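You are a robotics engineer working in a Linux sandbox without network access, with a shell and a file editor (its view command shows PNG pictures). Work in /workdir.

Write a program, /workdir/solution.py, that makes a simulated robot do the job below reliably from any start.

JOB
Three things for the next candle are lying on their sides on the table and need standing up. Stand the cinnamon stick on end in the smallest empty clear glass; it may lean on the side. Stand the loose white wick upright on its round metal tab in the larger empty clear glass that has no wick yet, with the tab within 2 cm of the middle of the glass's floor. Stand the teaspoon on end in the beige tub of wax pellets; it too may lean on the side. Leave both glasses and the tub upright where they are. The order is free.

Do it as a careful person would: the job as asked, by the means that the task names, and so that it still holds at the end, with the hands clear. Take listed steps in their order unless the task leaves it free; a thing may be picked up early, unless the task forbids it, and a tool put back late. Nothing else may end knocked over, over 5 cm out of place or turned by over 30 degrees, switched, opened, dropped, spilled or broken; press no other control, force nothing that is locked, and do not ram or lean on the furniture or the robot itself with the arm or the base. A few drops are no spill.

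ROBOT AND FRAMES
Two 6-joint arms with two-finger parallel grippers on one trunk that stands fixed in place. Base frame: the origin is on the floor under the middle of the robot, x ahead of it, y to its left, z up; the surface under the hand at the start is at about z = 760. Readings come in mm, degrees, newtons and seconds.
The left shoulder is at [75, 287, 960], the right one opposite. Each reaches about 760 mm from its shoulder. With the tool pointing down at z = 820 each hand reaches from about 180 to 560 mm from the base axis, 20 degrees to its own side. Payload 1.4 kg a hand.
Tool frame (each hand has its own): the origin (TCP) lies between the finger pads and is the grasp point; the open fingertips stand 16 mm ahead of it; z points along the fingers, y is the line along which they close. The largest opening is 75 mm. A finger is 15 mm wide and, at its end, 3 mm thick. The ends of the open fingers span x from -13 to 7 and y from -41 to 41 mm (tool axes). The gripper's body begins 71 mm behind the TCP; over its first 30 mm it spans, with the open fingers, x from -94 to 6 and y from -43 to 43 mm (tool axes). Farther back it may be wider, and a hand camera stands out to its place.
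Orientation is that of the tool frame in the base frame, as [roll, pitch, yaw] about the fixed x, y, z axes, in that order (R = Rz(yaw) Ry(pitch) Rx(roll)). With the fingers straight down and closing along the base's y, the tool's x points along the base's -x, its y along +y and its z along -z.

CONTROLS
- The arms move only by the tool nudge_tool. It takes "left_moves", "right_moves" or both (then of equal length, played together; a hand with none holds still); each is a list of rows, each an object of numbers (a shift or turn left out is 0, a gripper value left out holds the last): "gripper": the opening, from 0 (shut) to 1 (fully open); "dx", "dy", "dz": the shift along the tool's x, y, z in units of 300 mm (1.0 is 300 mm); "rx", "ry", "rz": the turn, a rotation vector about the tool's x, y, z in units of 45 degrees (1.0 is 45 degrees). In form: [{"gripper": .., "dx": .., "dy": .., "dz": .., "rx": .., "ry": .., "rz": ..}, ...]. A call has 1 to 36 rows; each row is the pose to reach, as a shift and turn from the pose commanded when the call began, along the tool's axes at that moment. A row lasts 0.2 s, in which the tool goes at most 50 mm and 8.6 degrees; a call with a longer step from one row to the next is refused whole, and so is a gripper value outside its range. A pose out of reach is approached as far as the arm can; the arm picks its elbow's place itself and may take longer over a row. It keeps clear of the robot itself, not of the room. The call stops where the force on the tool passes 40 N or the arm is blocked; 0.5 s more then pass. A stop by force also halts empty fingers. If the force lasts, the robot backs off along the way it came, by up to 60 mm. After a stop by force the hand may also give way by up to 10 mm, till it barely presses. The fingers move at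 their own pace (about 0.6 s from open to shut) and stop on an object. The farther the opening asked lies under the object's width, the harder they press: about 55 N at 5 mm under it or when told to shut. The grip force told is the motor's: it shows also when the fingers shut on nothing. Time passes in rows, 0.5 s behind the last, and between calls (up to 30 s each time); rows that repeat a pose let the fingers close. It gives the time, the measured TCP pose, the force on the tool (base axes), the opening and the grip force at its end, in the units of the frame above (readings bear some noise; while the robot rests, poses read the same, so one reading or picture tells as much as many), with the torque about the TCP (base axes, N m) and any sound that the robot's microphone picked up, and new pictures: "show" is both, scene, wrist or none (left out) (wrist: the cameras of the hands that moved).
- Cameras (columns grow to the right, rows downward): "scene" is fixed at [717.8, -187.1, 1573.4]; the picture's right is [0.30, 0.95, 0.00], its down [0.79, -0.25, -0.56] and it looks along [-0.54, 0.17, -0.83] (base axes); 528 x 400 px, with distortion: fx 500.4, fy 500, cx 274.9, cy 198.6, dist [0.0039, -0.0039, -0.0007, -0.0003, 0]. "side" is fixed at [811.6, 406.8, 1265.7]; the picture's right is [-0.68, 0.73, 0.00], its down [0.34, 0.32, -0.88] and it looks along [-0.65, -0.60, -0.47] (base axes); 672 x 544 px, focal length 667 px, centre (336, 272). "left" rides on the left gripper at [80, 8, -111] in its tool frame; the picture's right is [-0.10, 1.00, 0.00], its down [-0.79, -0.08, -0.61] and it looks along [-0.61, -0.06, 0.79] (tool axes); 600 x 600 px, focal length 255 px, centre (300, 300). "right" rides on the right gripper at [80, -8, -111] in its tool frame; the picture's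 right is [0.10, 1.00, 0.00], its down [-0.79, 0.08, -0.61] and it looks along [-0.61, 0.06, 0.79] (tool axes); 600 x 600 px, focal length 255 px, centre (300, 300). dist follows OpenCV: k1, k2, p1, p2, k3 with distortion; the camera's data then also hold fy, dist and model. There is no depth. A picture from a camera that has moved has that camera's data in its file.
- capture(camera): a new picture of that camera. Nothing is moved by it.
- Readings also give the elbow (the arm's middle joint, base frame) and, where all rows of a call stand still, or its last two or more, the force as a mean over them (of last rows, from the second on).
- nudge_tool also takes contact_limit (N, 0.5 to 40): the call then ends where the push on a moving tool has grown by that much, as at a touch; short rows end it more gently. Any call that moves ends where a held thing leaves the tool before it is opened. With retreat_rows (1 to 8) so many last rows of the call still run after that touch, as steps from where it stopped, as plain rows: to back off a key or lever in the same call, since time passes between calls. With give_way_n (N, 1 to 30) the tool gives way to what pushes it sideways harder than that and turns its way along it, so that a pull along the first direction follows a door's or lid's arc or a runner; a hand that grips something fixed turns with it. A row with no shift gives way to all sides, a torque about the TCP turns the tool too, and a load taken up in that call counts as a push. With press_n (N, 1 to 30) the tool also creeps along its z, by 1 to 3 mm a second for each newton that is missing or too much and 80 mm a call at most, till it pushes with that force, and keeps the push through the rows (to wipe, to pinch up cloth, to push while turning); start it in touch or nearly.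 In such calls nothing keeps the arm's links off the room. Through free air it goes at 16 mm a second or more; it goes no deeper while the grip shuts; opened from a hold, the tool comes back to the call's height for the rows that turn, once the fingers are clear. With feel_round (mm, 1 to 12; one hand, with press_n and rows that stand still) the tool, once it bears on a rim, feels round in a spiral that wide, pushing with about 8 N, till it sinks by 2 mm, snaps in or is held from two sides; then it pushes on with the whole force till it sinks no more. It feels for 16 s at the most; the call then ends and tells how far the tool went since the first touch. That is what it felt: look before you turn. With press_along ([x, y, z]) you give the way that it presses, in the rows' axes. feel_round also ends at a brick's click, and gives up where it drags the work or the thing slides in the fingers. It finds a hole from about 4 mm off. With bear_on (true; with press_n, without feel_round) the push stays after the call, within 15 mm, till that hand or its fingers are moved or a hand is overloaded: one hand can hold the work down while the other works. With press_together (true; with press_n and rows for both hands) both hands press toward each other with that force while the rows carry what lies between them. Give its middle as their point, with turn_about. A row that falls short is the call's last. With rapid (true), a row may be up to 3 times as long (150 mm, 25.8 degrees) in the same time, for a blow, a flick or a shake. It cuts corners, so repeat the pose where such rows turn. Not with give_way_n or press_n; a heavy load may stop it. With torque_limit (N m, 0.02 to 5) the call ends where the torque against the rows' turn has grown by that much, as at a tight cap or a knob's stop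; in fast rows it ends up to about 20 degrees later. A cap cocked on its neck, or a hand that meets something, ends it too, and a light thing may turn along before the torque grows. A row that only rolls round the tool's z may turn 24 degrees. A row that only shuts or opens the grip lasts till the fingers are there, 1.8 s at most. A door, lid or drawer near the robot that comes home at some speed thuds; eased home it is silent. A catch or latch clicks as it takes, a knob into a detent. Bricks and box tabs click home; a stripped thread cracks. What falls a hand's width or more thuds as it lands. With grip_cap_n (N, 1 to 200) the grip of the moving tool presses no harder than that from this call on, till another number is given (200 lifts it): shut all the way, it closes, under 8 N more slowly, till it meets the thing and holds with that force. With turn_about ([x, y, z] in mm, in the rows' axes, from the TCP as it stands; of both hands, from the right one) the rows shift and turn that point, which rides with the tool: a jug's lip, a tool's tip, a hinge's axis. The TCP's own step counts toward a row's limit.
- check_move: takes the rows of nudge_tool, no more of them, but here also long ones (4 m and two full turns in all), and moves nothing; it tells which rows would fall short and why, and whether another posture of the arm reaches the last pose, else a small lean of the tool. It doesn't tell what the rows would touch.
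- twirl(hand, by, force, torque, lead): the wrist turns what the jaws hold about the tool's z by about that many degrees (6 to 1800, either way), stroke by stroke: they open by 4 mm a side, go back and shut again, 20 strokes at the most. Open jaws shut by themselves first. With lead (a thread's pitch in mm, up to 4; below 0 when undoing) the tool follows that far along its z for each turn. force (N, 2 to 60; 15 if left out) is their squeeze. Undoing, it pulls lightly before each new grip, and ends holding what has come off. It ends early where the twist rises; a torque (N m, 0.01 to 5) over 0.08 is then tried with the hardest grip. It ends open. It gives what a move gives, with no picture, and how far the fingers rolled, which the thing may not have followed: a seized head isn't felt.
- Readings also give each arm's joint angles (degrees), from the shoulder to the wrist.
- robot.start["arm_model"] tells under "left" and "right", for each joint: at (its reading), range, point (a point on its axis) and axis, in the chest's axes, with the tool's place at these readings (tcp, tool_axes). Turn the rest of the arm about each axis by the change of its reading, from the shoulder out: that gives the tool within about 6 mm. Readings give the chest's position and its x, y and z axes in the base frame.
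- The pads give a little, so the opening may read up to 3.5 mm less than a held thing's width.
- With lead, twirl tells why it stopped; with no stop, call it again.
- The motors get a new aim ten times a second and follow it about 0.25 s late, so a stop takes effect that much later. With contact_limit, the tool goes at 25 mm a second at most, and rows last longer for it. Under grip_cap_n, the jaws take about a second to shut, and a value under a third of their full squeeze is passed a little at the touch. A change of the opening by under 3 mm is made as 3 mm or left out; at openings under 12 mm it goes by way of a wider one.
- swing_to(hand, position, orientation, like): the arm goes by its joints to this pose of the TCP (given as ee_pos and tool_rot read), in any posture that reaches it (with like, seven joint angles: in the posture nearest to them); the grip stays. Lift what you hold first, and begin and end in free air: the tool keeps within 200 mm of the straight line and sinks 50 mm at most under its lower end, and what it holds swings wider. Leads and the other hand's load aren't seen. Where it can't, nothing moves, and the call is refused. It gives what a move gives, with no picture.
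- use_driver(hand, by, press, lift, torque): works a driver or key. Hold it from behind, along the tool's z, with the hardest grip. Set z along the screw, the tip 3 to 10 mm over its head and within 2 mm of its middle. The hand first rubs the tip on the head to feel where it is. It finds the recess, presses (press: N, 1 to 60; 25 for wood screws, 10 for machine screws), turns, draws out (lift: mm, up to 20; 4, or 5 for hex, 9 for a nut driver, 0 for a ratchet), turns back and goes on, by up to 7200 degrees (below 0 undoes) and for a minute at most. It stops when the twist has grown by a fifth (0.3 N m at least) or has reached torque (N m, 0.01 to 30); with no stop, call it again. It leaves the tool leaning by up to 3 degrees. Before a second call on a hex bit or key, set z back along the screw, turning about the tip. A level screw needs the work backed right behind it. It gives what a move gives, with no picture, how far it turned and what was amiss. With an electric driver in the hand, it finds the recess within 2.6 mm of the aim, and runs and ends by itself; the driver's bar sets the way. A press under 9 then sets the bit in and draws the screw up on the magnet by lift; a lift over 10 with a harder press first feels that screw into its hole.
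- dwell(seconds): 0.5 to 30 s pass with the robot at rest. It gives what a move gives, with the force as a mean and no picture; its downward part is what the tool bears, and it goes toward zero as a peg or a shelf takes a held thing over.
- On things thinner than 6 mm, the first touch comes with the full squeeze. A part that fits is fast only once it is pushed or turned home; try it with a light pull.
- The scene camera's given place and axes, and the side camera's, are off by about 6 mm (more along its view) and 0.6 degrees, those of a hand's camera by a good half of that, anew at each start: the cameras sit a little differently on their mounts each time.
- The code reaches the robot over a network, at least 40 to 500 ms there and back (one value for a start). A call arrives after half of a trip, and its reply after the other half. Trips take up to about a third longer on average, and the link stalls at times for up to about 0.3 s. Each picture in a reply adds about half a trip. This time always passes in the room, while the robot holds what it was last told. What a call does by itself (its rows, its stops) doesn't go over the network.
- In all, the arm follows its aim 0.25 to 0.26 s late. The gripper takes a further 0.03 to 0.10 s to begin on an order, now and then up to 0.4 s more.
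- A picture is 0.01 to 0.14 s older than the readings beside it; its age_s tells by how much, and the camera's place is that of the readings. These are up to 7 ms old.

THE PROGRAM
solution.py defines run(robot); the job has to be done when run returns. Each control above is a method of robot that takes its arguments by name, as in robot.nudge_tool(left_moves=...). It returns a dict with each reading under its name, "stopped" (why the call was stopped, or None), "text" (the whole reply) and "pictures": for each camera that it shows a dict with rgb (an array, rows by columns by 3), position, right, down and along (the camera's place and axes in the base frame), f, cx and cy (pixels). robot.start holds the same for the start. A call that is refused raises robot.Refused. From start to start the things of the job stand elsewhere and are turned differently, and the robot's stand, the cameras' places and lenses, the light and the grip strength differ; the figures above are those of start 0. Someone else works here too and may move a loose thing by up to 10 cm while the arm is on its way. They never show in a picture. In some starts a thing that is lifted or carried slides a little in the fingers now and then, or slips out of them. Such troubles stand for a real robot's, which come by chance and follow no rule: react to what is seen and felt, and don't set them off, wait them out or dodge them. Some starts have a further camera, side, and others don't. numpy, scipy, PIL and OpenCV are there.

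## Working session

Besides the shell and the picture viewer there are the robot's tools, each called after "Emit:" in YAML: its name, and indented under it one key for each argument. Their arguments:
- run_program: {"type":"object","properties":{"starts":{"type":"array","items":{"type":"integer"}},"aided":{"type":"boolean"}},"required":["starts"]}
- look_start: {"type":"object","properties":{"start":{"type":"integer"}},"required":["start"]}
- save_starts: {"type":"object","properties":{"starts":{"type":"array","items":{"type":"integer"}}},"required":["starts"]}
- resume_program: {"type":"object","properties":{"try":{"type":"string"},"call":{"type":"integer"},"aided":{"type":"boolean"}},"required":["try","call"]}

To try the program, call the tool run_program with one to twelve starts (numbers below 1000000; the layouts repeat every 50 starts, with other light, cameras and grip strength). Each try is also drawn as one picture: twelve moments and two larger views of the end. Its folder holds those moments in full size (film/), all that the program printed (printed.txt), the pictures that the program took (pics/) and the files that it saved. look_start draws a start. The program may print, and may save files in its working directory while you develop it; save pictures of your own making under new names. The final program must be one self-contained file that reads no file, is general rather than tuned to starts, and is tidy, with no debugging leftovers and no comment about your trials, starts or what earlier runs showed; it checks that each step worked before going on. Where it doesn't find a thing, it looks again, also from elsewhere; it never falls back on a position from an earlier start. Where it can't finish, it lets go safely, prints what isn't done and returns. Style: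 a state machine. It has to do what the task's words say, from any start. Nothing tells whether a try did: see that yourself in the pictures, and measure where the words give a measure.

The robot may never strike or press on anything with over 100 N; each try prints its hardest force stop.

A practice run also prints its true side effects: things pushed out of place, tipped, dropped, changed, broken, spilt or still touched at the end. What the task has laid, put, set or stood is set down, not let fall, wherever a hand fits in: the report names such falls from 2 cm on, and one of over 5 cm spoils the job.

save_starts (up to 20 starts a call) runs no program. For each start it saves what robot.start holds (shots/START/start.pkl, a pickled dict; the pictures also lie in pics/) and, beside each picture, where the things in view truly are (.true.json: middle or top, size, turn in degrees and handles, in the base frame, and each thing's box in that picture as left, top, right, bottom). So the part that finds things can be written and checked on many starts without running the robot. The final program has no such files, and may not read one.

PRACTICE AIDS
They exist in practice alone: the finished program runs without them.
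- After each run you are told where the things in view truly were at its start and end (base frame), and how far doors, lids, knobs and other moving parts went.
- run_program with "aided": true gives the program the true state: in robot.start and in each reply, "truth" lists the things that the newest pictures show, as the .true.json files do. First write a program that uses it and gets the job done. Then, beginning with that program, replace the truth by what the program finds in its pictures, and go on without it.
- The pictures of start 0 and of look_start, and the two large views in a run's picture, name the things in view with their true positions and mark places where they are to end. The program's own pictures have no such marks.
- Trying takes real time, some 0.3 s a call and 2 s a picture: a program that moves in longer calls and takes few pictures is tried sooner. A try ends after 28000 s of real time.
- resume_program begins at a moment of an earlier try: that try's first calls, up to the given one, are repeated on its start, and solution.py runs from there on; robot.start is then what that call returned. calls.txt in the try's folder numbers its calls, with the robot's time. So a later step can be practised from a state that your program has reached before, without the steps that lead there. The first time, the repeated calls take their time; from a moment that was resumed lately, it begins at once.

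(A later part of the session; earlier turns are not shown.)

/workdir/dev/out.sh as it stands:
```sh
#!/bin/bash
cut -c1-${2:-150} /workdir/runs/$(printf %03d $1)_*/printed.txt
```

Emit:
run_program:
  starts: [0,8]
  aided: true

```text
start 0: the program ran to its end; ended at 259 s after 179 calls; force stops 0; side effects: none; picture: runs/008_start0/film.png
truly, at the start (base frame, mm): cinnamon stick middle [280.0, -10.0, 765.0], turned -90.0 degrees; votive glass top [472.0, -84.0, 767.0], turned -112.0 degrees; tabbed wick middle [310.0, -90.0, 765.0], turned -90.0 degrees; middle of the spare jar's floor top [437.0, -268.0, 767.0], turned 5.0 degrees; teaspoon middle [270.0, 124.0, 767.0], turned 25.0 degrees; wax pellet tub middle [430.0, 110.0, 804.0], turned -90.0 degrees; spare jar middle [437.0, -268.0, 801.0], turned 5.0 degrees; votive glass middle [472.0, -84.0, 791.0], turned -112.0 degrees; rosewood chopstick middle [552.0, 116.0, 843.0], turned 77.0 degrees; rose petal middle [479.0, 204.0, 763.0], turned 8.0 degrees; rose petal middle [494.0, 218.0, 763.0], turned 6.0 degrees; rose petal middle [512.0, 199.0, 763.0], turned 11.0 degrees; amber candle jar middle [559.0, 93.0, 817.0], turned -90.0 degrees; rose petal middle [521.0, 205.0, 763.0], turned -80.0 degrees; rose petal middle [537.0, 198.0, 763.0], turned -57.0 degrees; rose bud middle [601.0, 175.0, 765.0], turned -79.0 degrees
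truly, at the end (base frame, mm): cinnamon stick middle [280.0, -10.0, 765.0], turned -90.0 degrees; votive glass top [472.0, -84.0, 767.0], turned -112.0 degrees; tabbed wick middle [419.0, -285.0, 824.0], turned -64.0 degrees; middle of the spare jar's floor top [437.0, -268.0, 767.0], turned 5.0 degrees; teaspoon middle [270.0, 124.0, 767.0], turned 25.0 degrees; wax tub top [430.0, 110.0, 764.0], turned -90.0 degrees; spare jar middle [437.0, -268.0, 801.0], turned 5.0 degrees; rose petal middle [479.0, 204.0, 763.0], turned 8.0 degrees; rose petal middle [494.0, 218.0, 763.0], turned 6.0 degrees; wax pellet tub middle [430.0, 110.0, 804.0], turned -90.0 degrees; rose petal middle [507.0, 214.0, 762.0], turned -170.0 degrees; rose petal middle [512.0, 199.0, 763.0], turned 11.0 degrees; rose petal middle [521.0, 205.0, 763.0], turned -80.0 degrees; rose petal middle [515.0, 191.0, 763.0], turned -119.0 degrees; rosewood chopstick middle [552.0, 116.0, 843.0], turned 77.0 degrees; rose petal middle [537.0, 198.0, 763.0], turned -57.0 degrees
0.01  0.24  1.27  4.39  1.86  0.18 -1.49  0.    2.21 -0.02  0.89 -0.31  0.11 -0.04]
[ 0.16  0.35  0.02 -1.4  -1.01 -0.36  0.   -0.01  0.01  0.36 -3.89  0.98  2.67 -0.04 -1.06  0.   -2.31  2.98  2.95 -0.12  0.14 -0.07]
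gauge [-1.35 -1.21  0.    0.    0.    0.34] (1658, np.float64(-0.17))
== tabbed wick right 20 -60 [310.8 -90.6 765. ] -90.3 93 [755.0, 774.0]
route 1
corr [ 0.36  1.17 -1.22  0.21 -0.02 -0.18]
above [-0.76 -0.71  8.32 -0.31  0.17  0.22] [3.1, 2.9, -0.4] 23.0 None []
[7.52 6.73 6.34 5.38 4.79 3.61 2.12 2.02]
seen [ 0.6   1.33  1.88  0.43 -0.34  0.2 ] [-0.5, -0.9, 3.1] 23.0 None []
shut [-0.29  1.43  1.85  0.43 -0.16  0.04] [-1.2, -1.0, 1.1] 1.2 None []
[310.8 -90.6 765. ] -75.3 93 [755.0, 775.0]
lifted [-1.39 -0.55 47.16 -0.57  0.6   0.04] [-1.5, -4.3, -0.8] 1.2 None []
[308.8 -92.6 811. ] -91.3 94 [800.0, 822.0] pred [309.32 -91.21 812.08] tilt 93.43429480744831
route 2
corr [-0.  0.  0. -0. -0.  0.]
hover [ -1.21  -1.05 110.01  -0.36   0.38   0.16] [-0.4, -0.7, -1.9] 1.2 None []
[ 434.7 -271.4  934. ] -60.3 1 [874.0, 995.0] pred [ 435.29 -270.75  937.04] tilt 0.5232504106257785
lower [ 2.3  -0.05 66.83  0.48 -1.19  0.09] [-0.8, 0.0, 1.7] 1.2 None []
lower [-1.22 -0.19 33.99 -0.32  0.15 -0.25] [-2.7, -5.9, 0.9] 1.2 None []
lower [ 0.62 -0.5   8.76  0.06 -0.27 -0.23] [1.7, 3.1, -0.4] 1.2 None []
corr [-1.37  0.9   0.08 -0.12  0.1   0.02]
low [ 0.42  0.78  8.46 -0.12  0.11  0.02] [-0.5, 1.5, 0.6] 1.2 None []
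[ 437.8 -269.4  833. ] -60.3 0 [773.0, 893.0] pred [ 437.13 -268.73  835.47] tilt 0.16068861188449707
[7.68 7.29 5.71 3.7  2.71 2.61]
down [ 0.65  1.03  2.61 -0.02 -0.24  0.06] [-0.9, -0.7, 3.9] 1.2 None []
[ 438.8 -269.4  827. ] -60.3 0 [767.0, 887.0] pred [ 437.68 -268.38  829.64] tilt 0.2371027294374392
released [ 438.8 -269.4  827. ] -60.3 0 [767.0, 887.0]
0 4 held [ 436.8 -269.4  832. ] -61.3 1 [771.0, 892.0] -> [ 436.8 -268.4  827. ] -62.3 0 [767.0, 887.0]
3 1 held [ 437.7 -271.4  828. ] -62.3 3 [768.0, 888.0] -> [ 437.8 -268.4  827. ] -63.3 2 [767.0, 887.0]
-3 1 held [ 438.8 -266.4  830. ] -65.3 2 [769.0, 890.0] -> [ 435.8 -267.4  827. ] -65.3 1 [767.0, 887.0]
5 1 held [ 435.7 -272.4  828. ] -65.3 5 [768.0, 888.0] -> [ 433.8 -267.4  827. ] -66.3 0 [767.0, 887.0]
5 1 held [ 428.8 -268.3  827. ] -65.3 6 [767.0, 888.0] -> [ 421.7 -273.3  827. ] -65.3 13 [767.0, 887.0]
0 9 held [ 418.7 -286.3  824. ] -64.3 25 [766.0, 883.0] -> [ 418.7 -286.3  824. ] -64.3 25 [766.0, 883.0]
14.235330893
back [ 418.7 -286.3  824. ] -64.3 25 [766.0, 883.0]

start 8: the program ran to its end; ended at 321 s after 229 calls; force stops 0; side effects: none; picture: runs/008_start8/film.png
truly, at the start (base frame, mm): cinnamon stick middle [289.0, 31.0, 765.0], turned 34.0 degrees; votive glass top [423.0, -19.0, 767.0], turned -57.0 degrees; tabbed wick middle [310.0, -90.0, 765.0], turned -90.0 degrees; middle of the spare jar's floor top [402.0, -185.0, 767.0], turned 130.0 degrees; teaspoon middle [265.0, 171.0, 767.0], turned -44.0 degrees; spare jar middle [402.0, -185.0, 801.0], turned 130.0 degrees; wax pellet tub middle [430.0, 110.0, 804.0], turned -90.0 degrees; votive glass middle [423.0, -19.0, 791.0], turned -57.0 degrees; rosewood chopstick middle [552.0, 116.0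, 843.0], turned 77.0 degrees; rose petal middle [479.0, 204.0, 763.0], turned 8.0 degrees; rose petal middle [494.0, 218.0, 763.0], turned 6.0 degrees; rose petal middle [512.0, 199.0, 763.0], turned 11.0 degrees; rose petal middle [507.0, 214.0, 762.0], turned -170.0 degrees; rose petal middle [515.0, 191.0, 763.0], turned -119.0 degrees; rose petal middle [521.0, 205.0, 763.0], turned -80.0 degrees; rose petal middle [537.0, 198.0, 763.0], turned -57.0 degrees
truly, at the end (base frame, mm): cinnamon stick middle [289.0, 31.0, 765.0], turned 34.0 degrees; votive glass top [423.0, -19.0, 767.0], turned -57.0 degrees; tabbed wick middle [414.0, -200.0, 820.0], turned -107.0 degrees; middle of the spare jar's floor top [401.0, -186.0, 767.0], turned 130.0 degrees; teaspoon middle [265.0, 171.0, 767.0], turned -44.0 degrees; wax tub top [430.0, 110.0, 764.0], turned -90.0 degrees; spare jar middle [401.0, -186.0, 801.0], turned 130.0 degrees; rose petal middle [479.0, 204.0, 763.0], turned 8.0 degrees; rose petal middle [494.0, 218.0, 763.0], turned 6.0 degrees; wax pellet tub middle [430.0, 110.0, 804.0], turned -90.0 degrees; rose petal middle [507.0, 214.0, 762.0], turned -170.0 degrees; rose petal middle [512.0, 199.0, 763.0], turned 11.0 degrees; rose petal middle [521.0, 205.0, 763.0], turned -80.0 degrees; rose petal middle [515.0, 191.0, 763.0], turned -119.0 degrees; rosewood chopstick middle [552.0, 116.0, 843.0], turned 77.0 degrees; rose petal middle [537.0, 198.0, 763.0], turned -57.0 degrees
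88.2 765. ] -90.1 93 [755.0, 774.0]
route 1
corr [ 0.28  1.1  -1.63 -0.06  0.1  -0.14]
above [-0.98 -1.86  6.92 -0.48  0.24  0.1 ] [0.2, -0.5, -0.9] 23.0 None []
[6.82 6.71 6.41 5.69 4.68 2.58 2.18 2.19]
seen [ 0.7   0.25  2.2  -0.07 -0.01  0.1 ] [-0.4, 0.2, 2.9] 23.0 None []
shut [ 0.22 -0.43  2.51 -0.37  0.    0.4 ] [-1.6, -0.8, 1.4] 1.2 None []
[309.8 -89.2 765. ] -157.1 93 [754.0, 776.0]
lifted [-1.28 -0.29 47.45  0.11 -0.01 -0.1 ] [0.0, 0.3, -1.0] 1.2 None []
[307.8 -89.2 809. ] -161.1 92 [799.0, 819.0] pred [308.43 -88.4  811.74] tilt 92.75320887906437
route 2
corr [-0.8   1.93 -0.56 -0.18 -0.06  0.08]
hover [ -0.78  -0.08 110.41   0.12  -0.29  -0.04] [-0.1, 1.8, -0.1] 1.2 None []
[ 401.7 -184.3  936. ] -43.1 1 [876.0, 996.0] pred [ 401.18 -183.28  937.44] tilt 0.31187820696103097
lower [ 1.69 -1.52 64.95  0.86 -0.85 -0.1 ] [-0.8, 0.9, 1.6] 1.2 None []
lower [-1.14 -2.11 37.24 -0.5   0.26 -0.17] [0.3, 0.3, 2.0] 1.2 None []
lower [ 1.15  0.2   9.93 -0.46  0.21 -0.18] [0.0, -1.0, 1.0] 1.2 None []
corr [ 0.07  0.11 -0.76 -0.28 -0.01 -0.19]
low [ 0.02 -0.81  8.4  -0.06  0.06 -0.05] [2.7, 5.6, -2.6] 1.2 None []
[ 403.7 -183.3  835. ] -43.1 1 [775.0, 895.0] pred [ 401.65 -184.18  835.4 ] tilt 0.0903519300198579
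[9.2  8.1  7.78 5.69 4.8  3.29]
down [ 3.58  2.47  3.29  0.87 -0.81  0.21] [-0.3, 1.0, 1.1] 1.2 None []
[ 406.7 -180.3  829. ] -43.1 1 [769.0, 889.0] pred [ 406.08 -179.99  830.26] tilt 1.191191636779909
released [ 406.7 -180.3  827. ] -43.1 1 [767.0, 887.0]
0 4 held [ 409.7 -179.3  834. ] -66.1 3 [773.0, 894.0] -> [ 412.7 -176.3  827. ] -66.1 1 [767.0, 887.0]
3 1 held [ 412.7 -181.3  827. ] -67.1 3 [767.0, 888.0] -> [ 411.7 -176.3  827. ] -68.1 2 [767.0, 887.0]
-3 1 held [ 413.7 -176.3  827. ] -90.1 2 [767.0, 888.0] -> [ 409.7 -177.3  827. ] -91.1 1 [767.0, 887.0]
5 1 held [ 411.7 -181.3  827. ] -90.1 5 [767.0, 888.0] -> [ 407.7 -181.3  827. ] -92.1 4 [767.0, 888.0]
5 1 held [ 399.7 -183.3  829. ] -93.1 6 [768.0, 890.0] -> [ 394.7 -188.3  827. ] -92.1 13 [766.0, 888.0]
0 9 held [ 392.7 -189.3  835. ] -97.1 1 [775.0, 896.0] -> [ 393.7 -188.3  827. ] -97.1 0 [767.0, 887.0]
7 1 held [ 395.7 -194.3  830. ] -98.1 7 [769.0, 890.0] -> [ 386.7 -194.3  827. ] -97.1 9 [767.0, 888.0]
9 1 held [ 374.7 -199.3  827. ] -96.1 10 [766.0, 888.0] -> [ 375.7 -200.3  827. ] -96.1 10 [766.0, 888.0]
12 1 held [ 382.7 -210.3  828. ] -98.1 13 [767.0, 888.0] -> [ 413.7 -198.3  820. ] -107.1 36 [766.0, 873.0]
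16.909803801
back [ 413.7 -198.3  820. ] -107.1 36 [766.0, 873.0]
```

```bash
cd /workdir; dev/out.sh 8 | sed 's/ None \[\]//' | sed -n '3,100p' | grep -v lower
```

```text
gauge [-1.35 -1.21  0.    0.    0.    0.34] (1658, np.float64(-0.17))
== tabbed wick right 20 -60 [310.8 -90.6 765. ] -90.3 93 [755.0, 774.0]
route 1
corr [ 0.36  1.17 -1.22  0.21 -0.02 -0.18]
above [-0.76 -0.71  8.32 -0.31  0.17  0.22] [3.1, 2.9, -0.4] 23.0
[7.52 6.73 6.34 5.38 4.79 3.61 2.12 2.02]
seen [ 0.6   1.33  1.88  0.43 -0.34  0.2 ] [-0.5, -0.9, 3.1] 23.0
shut [-0.29  1.43  1.85  0.43 -0.16  0.04] [-1.2, -1.0, 1.1] 1.2
[310.8 -90.6 765. ] -75.3 93 [755.0, 775.0]
lifted [-1.39 -0.55 47.16 -0.57  0.6   0.04] [-1.5, -4.3, -0.8] 1.2
[308.8 -92.6 811. ] -91.3 94 [800.0, 822.0] pred [309.32 -91.21 812.08] tilt 93.43429480744831
route 2
corr [-0.  0.  0. -0. -0.  0.]
hover [ -1.21  -1.05 110.01  -0.36   0.38   0.16] [-0.4, -0.7, -1.9] 1.2
[ 434.7 -271.4  934. ] -60.3 1 [874.0, 995.0] pred [ 435.29 -270.75  937.04] tilt 0.5232504106257785
corr [-1.37  0.9   0.08 -0.12  0.1   0.02]
low [ 0.42  0.78  8.46 -0.12  0.11  0.02] [-0.5, 1.5, 0.6] 1.2
[ 437.8 -269.4  833. ] -60.3 0 [773.0, 893.0] pred [ 437.13 -268.73  835.47] tilt 0.16068861188449707
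[7.68 7.29 5.71 3.7  2.71 2.61]
down [ 0.65  1.03  2.61 -0.02 -0.24  0.06] [-0.9, -0.7, 3.9] 1.2
[ 438.8 -269.4  827. ] -60.3 0 [767.0, 887.0] pred [ 437.68 -268.38  829.64] tilt 0.2371027294374392
released [ 438.8 -269.4  827. ] -60.3 0 [767.0, 887.0]
0 4 held [ 436.8 -269.4  832. ] -61.3 1 [771.0, 892.0] -> [ 436.8 -268.4  827. ] -62.3 0 [767.0, 887.0]
3 1 held [ 437.7 -271.4  828. ] -62.3 3 [768.0, 888.0] -> [ 437.8 -268.4  827. ] -63.3 2 [767.0, 887.0]
-3 1 held [ 438.8 -266.4  830. ] -65.3 2 [769.0, 890.0] -> [ 435.8 -267.4  827. ] -65.3 1 [767.0, 887.0]
5 1 held [ 435.7 -272.4  828. ] -65.3 5 [768.0, 888.0] -> [ 433.8 -267.4  827. ] -66.3 0 [767.0, 887.0]
5 1 held [ 428.8 -268.3  827. ] -65.3 6 [767.0, 888.0] -> [ 421.7 -273.3  827. ] -65.3 13 [767.0, 887.0]
0 9 held [ 418.7 -286.3  824. ] -64.3 25 [766.0, 883.0] -> [ 418.7 -286.3  824. ] -64.3 25 [766.0, 883.0]
14.235330893
back [ 418.7 -286.3  824. ] -64.3 25 [766.0, 883.0]
[-0.48  0.06 -0.11 -1.11  1.72 -1.01  0.    0.   -0.06  0.28 -3.66  0.26  1.31 -0.17 -0.79 -0.    1.05 -1.3  -1.12  0.39  0.57  0.01]
[ 0.2   0.93  0.21  0.54 -0.32 -1.03 -0.01  0.03  0.15  0.44  5.68  2.29  3.23  0.13 -1.42  0.    3.56 -1.33 -1.29 -0.06 -0.02  0.  ]
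gauge [ 0.13 -2.1   0.    0.    0.    0.06] (1460, np.float64(-0.12))
== tabbed wick right 25 -50 [309.8 -88.2 765. ] -90.1 93 [755.0, 774.0]
route 1
corr [ 0.28  1.1  -1.63 -0.06  0.1  -0.14]
above [-0.98 -1.86  6.92 -0.48  0.24  0.1 ] [0.2, -0.5, -0.9] 23.0
[6.82 6.71 6.41 5.69 4.68 2.58 2.18 2.19]
seen [ 0.7   0.25  2.2  -0.07 -0.01  0.1 ] [-0.4, 0.2, 2.9] 23.0
shut [ 0.22 -0.43  2.51 -0.37  0.    0.4 ] [-1.6, -0.8, 1.4] 1.2
[309.8 -89.2 765. ] -157.1 93 [754.0, 776.0]
lifted [-1.28 -0.29 47.45  0.11 -0.01 -0.1 ] [0.0, 0.3, -1.0] 1.2
[307.8 -89.2 809. ] -161.1 92 [799.0, 819.0] pred [308.43 -88.4  811.74] tilt 92.75320887906437
route 2
corr [-0.8   1.93 -0.56 -0.18 -0.06  0.08]
hover [ -0.78  -0.08 110.41   0.12  -0.29  -0.04] [-0.1, 1.8, -0.1] 1.2
[ 401.7 -184.3  936. ] -43.1 1 [876.0, 996.0] pred [ 401.18 -183.28  937.44] tilt 0.31187820696103097
corr [ 0.07  0.11 -0.76 -0.28 -0.01 -0.19]
low [ 0.02 -0.81  8.4  -0.06  0.06 -0.05] [2.7, 5.6, -2.6] 1.2
[ 403.7 -183.3  835. ] -43.1 1 [775.0, 895.0] pred [ 401.65 -184.18  835.4 ] tilt 0.0903519300198579
[9.2  8.1  7.78 5.69 4.8  3.29]
down [ 3.58  2.47  3.29  0.87 -0.81  0.21] [-0.3, 1.0, 1.1] 1.2
[ 406.7 -180.3  829. ] -43.1 1 [769.0, 889.0] pred [ 406.08 -179.99  830.26] tilt 1.191191636779909
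released [ 406.7 -180.3  827. ] -43.1 1 [767.0, 887.0]
0 4 held [ 409.7 -179.3  834. ] -66.1 3 [773.0, 894.0] -> [ 412.7 -176.3  827. ] -66.1 1 [767.0, 887.0]
3 1 held [ 412.7 -181.3  827. ] -67.1 3 [767.0, 888.0] -> [ 411.7 -176.3  827. ] -68.1 2 [767.0, 887.0]
-3 1 held [ 413.7 -176.3  827. ] -90.1 2 [767.0, 888.0] -> [ 409.7 -177.3  827. ] -91.1 1 [767.0, 887.0]
5 1 held [ 411.7 -181.3  827. ] -90.1 5 [767.0, 888.0] -> [ 407.7 -181.3  827. ] -92.1 4 [767.0, 888.0]
5 1 held [ 399.7 -183.3  829. ] -93.1 6 [768.0, 890.0] -> [ 394.7 -188.3  827. ] -92.1 13 [766.0, 888.0]
0 9 held [ 392.7 -189.3  835. ] -97.1 1 [775.0, 896.0] -> [ 393.7 -188.3  827. ] -97.1 0 [767.0, 887.0]
7 1 held [ 395.7 -194.3  830. ] -98.1 7 [769.0, 890.0] -> [ 386.7 -194.3  827. ] -97.1 9 [767.0, 888.0]
9 1 held [ 374.7 -199.3  827. ] -96.1 10 [766.0, 888.0] -> [ 375.7 -200.3  827. ] -96.1 10 [766.0, 888.0]
12 1 held [ 382.7 -210.3  828. ] -98.1 13 [767.0, 888.0] -> [ 413.7 -198.3  820. ] -107.1 36 [766.0, 873.0]
16.909803801
back [ 413.7 -198.3  820. ] -107.1 36 [766.0, 873.0]
```

```bash
cd /workdir; ls; wc -l src/*.py dev/*.py; cat src/10_geometry.py src/20_arm.py
```

```text
dev
mont.py
pics
runs
shots
solution.py
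src
start0
summ.py
   71 src/10_geometry.py
   92 src/20_arm.py
   81 src/30_view.py
  113 src/40_calib.py
   73 src/50_motion.py
   78 src/60_room.py
    7 dev/align.py
   25 dev/ba0.py
   67 dev/ba1.py
   25 dev/devbase.py
   12 dev/e2.py
   69 dev/e3.py
   77 dev/e4.py
   36 dev/explore1.py
   48 dev/feas.py
   38 dev/fit1.py
   15 dev/hull.py
   24 dev/hull2.py
   38 dev/kin0.py
    4 dev/lib.py
   12 dev/load.py
   20 dev/mkref.py
    8 dev/pm.py
   13 dev/t1.py
   11 dev/t2.py
   14 dev/t3.py
   11 dev/t4.py
   11 dev/truth.py
 1093 total
import cv2
import numpy as np
from scipy import ndimage, sparse
from scipy.optimize import least_squares
from scipy.spatial import cKDTree
from scipy.spatial.transform import Rotation

# Lengths are in mm and angles in degrees; poses are 4 x 4 matrices in the base frame.
TABLE_Z = 760.0
UP = np.array([0.0, 0.0, 1.0])


# ---------------------------------------------------------------- geometry

def unit(v):
    return v / np.linalg.norm(v, axis=-1, keepdims=True)


def heading(degrees):
    """The level unit vector that points this far round from the base's x."""
    angle = np.radians(degrees)
    return np.stack([np.cos(angle), np.sin(angle), np.zeros_like(angle)], axis=-1)


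def angle_between(a, b):
    return float(np.degrees(np.arccos(np.clip(unit(a) @ unit(b), -1, 1))))


def turn(axis, degrees):
    """The rotation about the x (0), y (1) or z (2) axis."""
    c, s = np.cos(np.radians(degrees)), np.sin(np.radians(degrees))
    i, j = (axis + 1) % 3, (axis + 2) % 3
    rotation = np.zeros(np.shape(degrees) + (3, 3))
    rotation[..., axis, axis] = 1
    rotation[..., i, i], rotation[..., i, j], rotation[..., j, i], rotation[..., j, j] = c, -s, s, c
    return rotation


def from_rotvec(vector):
    return Rotation.from_rotvec(vector, degrees=True).as_matrix()


def to_rotvec(rotation):
    return Rotation.from_matrix(rotation).as_rotvec(degrees=True)


def make_pose(rotation, position):
    pose = np.zeros(np.broadcast_shapes(np.shape(rotation)[:-2], np.shape(position)[:-1]) + (4, 4))
    pose[..., :3, :3], pose[..., :3, 3], pose[..., 3, 3] = rotation, position, 1
    return pose


def transform(pose, points):
    """Points given in a pose's frame, in the outer frame; for many poses, a set of points for each."""
    origin = pose[..., None, :3, 3] if np.ndim(points) > 1 else pose[..., :3, 3]
    return np.asarray(points, float) @ np.swapaxes(pose[..., :3, :3], -1, -2) + origin


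def shifted(pose, shift):
    return make_pose(pose[..., :3, :3], pose[..., :3, 3] + shift)


def displaced(pose, step):
    """The pose after a step: a shift and a rotation vector, both in base axes."""
    return make_pose(from_rotvec(step[..., 3:]) @ pose[..., :3, :3], pose[..., :3, 3] + step[..., :3])


def step_between(start, end):
    rotation = end[..., :3, :3] @ np.swapaxes(start[..., :3, :3], -1, -2)
    return np.concatenate([end[..., :3, 3] - start[..., :3, 3], to_rotvec(rotation)], axis=-1)


# ---------------------------------------------------------------- the arms

# Joint angles count from the posture with the upper arm upright and all the rest pointing ahead.
JOINT_AXES = (2, 1, 1, 1, 2, 0)
LINKS = np.array([[20, 0, 0], [0, 0, 264], [245, 0, 60], [74, 0, 0], [0, 0, 0], [166.3, 0, -44]])
LINK_WEIGHTS = np.array([0.0, 13.0, 10.0, 4.5, 4.0, 7.0])
TOOL_AXES = np.array([[0.0, 0, 1], [0, 1, 0], [-1, 0, 0]])
JOINT_LOW = np.array([-100.0, -88, -62, -88, -88, -118])
JOINT_HIGH = np.array([100.0, 118, 85, 88, 88, 118])
# How far an arm may be off its readings: joint zeros, sag per N m, its mounting, its camera's mounting.
ERROR_SPREAD = np.array([1.0, 1.0, 1.0, 3.0, 2.0, 2.0] + [0.05, 0.1, 0.3, 0.4] + [20.0] * 3 + [1.0, 1.0, 0.1] + [2.5] * 3 + [0.25] * 3)
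USUAL_SAG = np.array([0.04, 0.08, 0.35, 0.5])


class Arm:
    """One arm's kinematics, with the errors of its readings once they are known."""

    def __init__(self, name, start):
        self.name = name
        self.side = 1 if name == "left" else -1
        self.base = np.array(start["chest position"]) + [60.0, 300.0 * self.side, 0.0]
        self.errors = np.zeros(len(ERROR_SPREAD))
        self.correction = np.zeros(6)
        self.take_readings(start)
        self.mount = np.linalg.inv(self.reading) @ camera_pose(start["pictures"][name])

    def take_readings(self, reply):
        rotation = Rotation.from_euler("xyz", reply[self.name + "_tool_rot"], degrees=True).as_matrix()
        self.reading = make_pose(rotation, reply[self.name + "_ee_pos"])
        self.joints = self.inverse(self.reading)[0]
        self.width = reply[self.name + "_width"]

    def chain(self, joints):
        """The places of the joints and the tool, the joints' axes and the tool's pose, by the nominal model."""
        joints = np.asarray(joints, float)
        rotation, places, axes = np.eye(3), [self.base + 0 * joints[..., :3]], []
        for k, axis in enumerate(JOINT_AXES):
            rotation = rotation @ turn(axis, joints[..., k])
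            axes.append(rotation[..., axis])
            places.append(places[-1] + rotation @ LINKS[k])
        return np.stack(places, axis=-2), np.stack(axes, axis=-2), make_pose(rotation @ TOOL_AXES, places[-1])

    def forward(self, joints):
        return self.chain(joints)[2]

    def inverse(self, pose):
        """The joint angles for a pose, and how many degrees they keep from their limits."""
        x, y, z = np.moveaxis(transform(pose, [LINKS[5, 2], 0, -LINKS[5, 0]]) - self.base, -1, 0)
        yaw = np.degrees(np.arctan2(y, x))
        rest = turn(2, -yaw) @ pose[..., :3, :3] @ TOOL_AXES.T
        pitch = np.degrees(np.arctan2(-rest[..., 2, 0], rest[..., 0, 0]))
        swing = np.degrees(np.arcsin(np.clip(rest[..., 1, 0], -1, 1)))
        rest = turn(2, -swing) @ turn(1, -pitch) @ rest
        roll = np.degrees(np.arctan2(rest[..., 2, 1], rest[..., 1, 1]))
        out = np.hypot(x, y) - LINKS[0, 0] - LINKS[3, 0] * np.cos(np.radians(pitch))
        up = z + LINKS[3, 0] * np.sin(np.radians(pitch))
        upper, fore, span = LINKS[1, 2], np.linalg.norm(LINKS[2]), np.hypot(out, up)
        lift = np.degrees(np.arccos(np.clip((upper**2 + span**2 - fore**2) / (2 * upper * span), -1, 1)))
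        bend = np.degrees(np.arccos(np.clip((span**2 - upper**2 - fore**2) / (2 * upper * fore), -1, 1)))
        shoulder = np.degrees(np.arctan2(out, up)) - lift
        elbow = bend - np.degrees(np.arctan2(LINKS[2, 0], LINKS[2, 2]))
        joints = np.stack([yaw, shoulder, elbow, (pitch - shoulder - elbow + 180) % 360 - 180, swing, roll], axis=-1)
        return joints, np.minimum(joints - JOINT_LOW, JOINT_HIGH - joints).min(axis=-1)

    def modelled(self, joints, errors):
        """Where the tool and its camera are at these joint readings, given these errors."""
        places, axes, _ = self.chain(joints)
        middles = (places[..., :-1, :] + places[..., 1:, :]) / 2
        bent = joints + errors[:6]
        for j, softness in zip(range(1, 5), USUAL_SAG + errors[6:10]):
            lever = LINK_WEIGHTS[j:] @ (middles[..., j:, :] - places[..., j:j + 1, :]) / 1000
            bent[..., j] += softness * (np.cross(lever, -UP) * axes[..., j, :]).sum(axis=-1)
        tilt = from_rotvec(errors[13:16])
        tool = make_pose(tilt, self.base + errors[10:13] - tilt @ self.base) @ self.forward(bent)
        return tool, tool @ displaced(self.mount, errors[16:22])

    def true_pose(self, joints=None):
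        """Where the tool truly is: the calibrated model, corrected by the newest picture."""
        return displaced(self.modelled(self.joints if joints is None else joints, self.errors)[0], self.correction)

    def true_mount(self):
        return displaced(self.mount, self.errors[16:22])

    def solve(self, pose):
        """The joint readings at which the tool is truly at this pose, and their margin from the limits."""
        reading = pose
        for _ in range(3):
            joints = self.inverse(reading)[0]
            reading = displaced(self.forward(joints), step_between(self.true_pose(joints), pose))
        return self.inverse(reading)
```

```bash
cd /workdir; cat src/30_view.py src/40_calib.py
```

```text
# ---------------------------------------------------------------- pictures

def camera_pose(picture):
    axes = np.array([picture["right"], picture["down"], picture["along"]], float).T
    return make_pose(Rotation.from_matrix(axes).as_matrix(), picture["position"])


class Grid:
    """A raster on a level plane; its rows follow the base's x, its columns the base's y."""

    def __init__(self, x_range, y_range, cell=1.0):
        self.cell = cell
        self.origin = np.array([x_range[0], y_range[0]], float)
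        self.x, self.y = np.meshgrid(np.arange(*x_range, cell), np.arange(*y_range, cell), indexing="ij")

    def points(self, z):
        return np.stack([self.x, self.y, np.full_like(self.x, z)], axis=-1)

    def place(self, index):
        return self.origin + np.asarray(index) * self.cell


WORK_AREA = Grid((170.0, 780.0), (-370.0, 430.0))


class View:
    """A picture of a hand's camera, with the camera's pose."""

    def __init__(self, picture, arm):
        self.rgb = np.ascontiguousarray(picture["rgb"])
        self.focal = picture["f"]
        self.middle = np.array([picture["cx"], picture["cy"]]) - 0.5
        self.arm, self.joints, self.width = arm, arm.joints, arm.width
        self.pose = arm.true_pose() @ arm.true_mount()

    def project(self, points):
        local = (points - self.pose[:3, 3]) @ self.pose[:3, :3]
        return self.focal * local[..., :2] / np.maximum(local[..., 2:], 1.0) + self.middle

    def rays(self, points):
        """The directions to the points in the camera's axes, scaled to a depth of 1."""
        local = (points - self.pose[:3, 3]) @ self.pose[:3, :3]
        return local / local[..., 2:]

    def sample(self, image, points):
        """The values of an image of the picture's size at a 2-D array of points; 0 outside it."""
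        pixels = np.clip(self.project(points), -10, 2000).astype(np.float32)
        return cv2.remap(image, pixels, None, cv2.INTER_LINEAR)

    def table_features(self):
        """Marks in the table's grain: their places on the table, their rays and their descriptors."""
        flat = self.sample(self.rgb.astype(np.float32), WORK_AREA.points(TABLE_Z))
        grey = flat.mean(axis=2)
        detail = np.log(grey + 20)
        detail = cv2.GaussianBlur(detail, (0, 0), 0.7) - cv2.GaussianBlur(detail, (0, 0), 8)
        detail /= np.sqrt(cv2.GaussianBlur(detail**2, (0, 0), 12)) + 0.03
        image = np.clip(128 + 45 * detail, 0, 255).astype(np.uint8)
        wood = cv2.GaussianBlur((flat[..., 0] - flat[..., 2]) / (grey + 10), (0, 0), 3) > 0.08
        usable = cv2.erode((grey > 0).astype(np.uint8), np.ones((11, 11))) * wood
        sift = cv2.SIFT_create(nfeatures=2000, contrastThreshold=0.02, edgeThreshold=20)
        marks = list({mark.pt: mark for mark in sift.detect(image, usable.astype(np.uint8))}.values())
        if not marks:
            return np.zeros((0, 2)), np.zeros((0, 3)), np.zeros((0, 128), np.float32)
        for mark in marks:
            mark.angle = 0
        marks, descriptors = sift.compute(image, marks)
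        places = WORK_AREA.place(np.array([mark.pt[::-1] for mark in marks]) - 0.25)
        return places, self.rays(np.insert(places, 2, TABLE_Z, axis=1)), descriptors


def on_table(poses, rays):
    """Where rays of cameras at these poses meet the table."""
    directions = (poses[..., :3, :3] @ rays[..., None])[..., 0]
    return poses[..., :3, 3] + directions * ((TABLE_Z - poses[..., 2, 3]) / directions[..., 2])[..., None]


def ray_errors(poses, points, rays):
    local = ((points - poses[..., :3, 3])[..., None, :] @ poses[..., :3, :3])[..., 0, :]
    return local[..., :2] / local[..., 2:] - rays[..., :2]


# ---------------------------------------------------------------- calibration on the table's grain

MODEL_SCATTER = np.array([0.6, 0.6, 0.4, 0.08, 0.08, 0.15])
RAY_SCATTER = 0.003


def match_marks(first, second):
    """Index pairs of the marks that two views share."""
    (places_a, _, looks_a), (places_b, _, looks_b) = first, second
    if min(len(places_a), len(places_b)) < 15:
        return np.zeros((2, 0), int)
    distance = (looks_a**2).sum(1)[:, None] + (looks_b**2).sum(1) - 2 * looks_a @ looks_b.T
    a, b = np.arange(len(places_a)), distance.argmin(1)
    best, mutual = distance[a, b], distance.argmin(0)[b] == a
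    distance[a, b] = np.inf
    good = mutual & (best < 0.75 * distance.min(1)) & (np.linalg.norm(places_a - places_b[b], axis=1) < 90)
    if good.sum() < 15:
        return np.zeros((2, 0), int)
    _, agree = cv2.findHomography(places_a[good], places_b[b[good]], cv2.RANSAC, 1.2)
    pairs = np.array([a[good], b[good]])[:, agree.ravel() > 0]
    return pairs if pairs.shape[1] >= 15 else np.zeros((2, 0), int)


def derivatives(function, size):
    """A function's value at zero and its forward differences, along a last axis."""
    value = function(np.zeros(size))
    return value, np.stack([(function(1e-3 * e) - value) / 1e-3 for e in np.eye(size)], axis=-1)


def model_misfit(view, errors):
    """How badly an arm's errors explain a view's pose, and how far they take the tool from its reading."""
    tool, camera = view.arm.modelled(view.joints, errors)
    drift = tool[:3, 3] - view.arm.forward(view.joints)[:3, 3]
    return np.concatenate([step_between(camera, view.pose) / MODEL_SCATTER, drift / 10])


class TableMap:
    """Marks in the table's grain at known places, by which any later picture finds its true pose."""

    def __init__(self, views, arms):
        marks = [view.table_features() for view in views]
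        shared = [np.zeros(len(places), bool) for places, _, _ in marks]
        ties = []
        for i in range(len(views)):
            for j in range(i):
                a, b = match_marks(marks[i], marks[j])
                shared[i][a] = shared[j][b] = True
                for k in np.unique(np.linspace(0, len(a) - 1, min(len(a), 50)).astype(int)):
                    ties += [(i, j, marks[i][1][a[k]], marks[j][1][b[k]]), (j, i, marks[j][1][b[k]], marks[i][1][a[k]])]
        if len(ties) < 100 * len(views):
            raise GiveUp("the pictures of the table do not fit together")
        self.adjust(views, arms, *(np.array(column) for column in zip(*ties)))
        self.points = np.vstack([on_table(v.pose, m[1][s]) for v, m, s in zip(views, marks, shared)])
        self.looks = np.vstack([m[2][s] for m, s in zip(marks, shared)])
        self.tree = cKDTree(self.points[:, :2])

    @staticmethod
    def adjust(views, arms, source, target, source_rays, target_rays):
        """Fits the views' poses and the arms' errors together, so that shared marks coincide."""
        count, size = 6 * len(views), len(ERROR_SPREAD)
        columns = np.hstack([6 * source[:, None] + np.arange(6), 6 * target[:, None] + np.arange(6)])
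        index = np.repeat(np.arange(2 * len(source)), 12), np.repeat(columns, 2, axis=0).ravel()

        def tie_errors(step):
            moved = [np.array([displaced(view.pose, part) for view in views]) for part in (step[:6], step[6:])]
            return ray_errors(moved[1][target], on_table(moved[0][source], source_rays), target_rays) / RAY_SCATTER

        for tolerance in (1000, 200, 30, 5, 1, 1, 1):
            errors, slopes = derivatives(tie_errors, 12)
            weights = 1 / np.sqrt(1 + (errors**2).sum(1) / tolerance)
            matrix = sparse.csr_matrix(((slopes * weights[:, None, None]).ravel(), index),
                                       shape=(errors.size, count + size * len(arms)))
            normal, gradient = (matrix.T @ matrix).toarray(), matrix.T @ (errors * weights[:, None]).ravel()
            for k, arm in enumerate(arms):
                own = count + k * size + np.arange(size)
                normal[own, own] += ERROR_SPREAD**-2
                gradient[own] += arm.errors / ERROR_SPREAD**2
                for i, view in enumerate(views):
                    if view.arm is arm:
                        misfit, slope = derivatives(lambda e: model_misfit(view, arm.errors + e), size)
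                        block = np.hstack([np.eye(9, 6) / MODEL_SCATTER, slope])
                        both = np.concatenate([6 * i + np.arange(6), own])
                        normal[np.ix_(both, both)] += block.T @ block
                        gradient[both] += block.T @ misfit
            step = -np.linalg.solve(normal, gradient)
            for view, part in zip(views, step[:count].reshape(-1, 6)):
                view.pose = displaced(view.pose, part)
            for arm, part in zip(arms, step[count:].reshape(-1, size)):
                arm.errors = arm.errors + part

    def locate(self, view):
        """Refines a new view's pose on the known marks and tells its arm what the model missed."""
        arm = view.arm
        tool, view.pose = arm.modelled(view.joints, arm.errors)
        places, rays, looks = view.table_features()
        if len(places) >= 12:
            reach, near = self.tree.query(places, k=40, distance_upper_bound=8.0)
            near = np.minimum(near, len(self.points) - 1)
            unlike = np.linalg.norm(self.looks[near] - looks[:, None], axis=2) + np.where(reach < np.inf, 0, 1e3)
            good = unlike.min(1) < 260
            points, rays = self.points[near[np.arange(len(near)), unlike.argmin(1)][good]], rays[good]
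            if good.sum() >= 12:
                def errors(step):
                    return np.concatenate([ray_errors(displaced(view.pose, step), points, rays).ravel() / RAY_SCATTER,
                                           step / (3 * MODEL_SCATTER)])
                fit = least_squares(errors, np.zeros(6), loss="soft_l1")
                fit = least_squares(errors, fit.x, loss="cauchy")
                view.agreeing = (np.linalg.norm(fit.fun[:-6].reshape(-1, 2), axis=1) < 1.5).sum()
                if view.agreeing >= max(12, 0.3 * good.sum()):
                    view.pose = displaced(view.pose, fit.x)
        arm.correction = step_between(tool, view.pose @ np.linalg.inv(arm.true_mount()))
```

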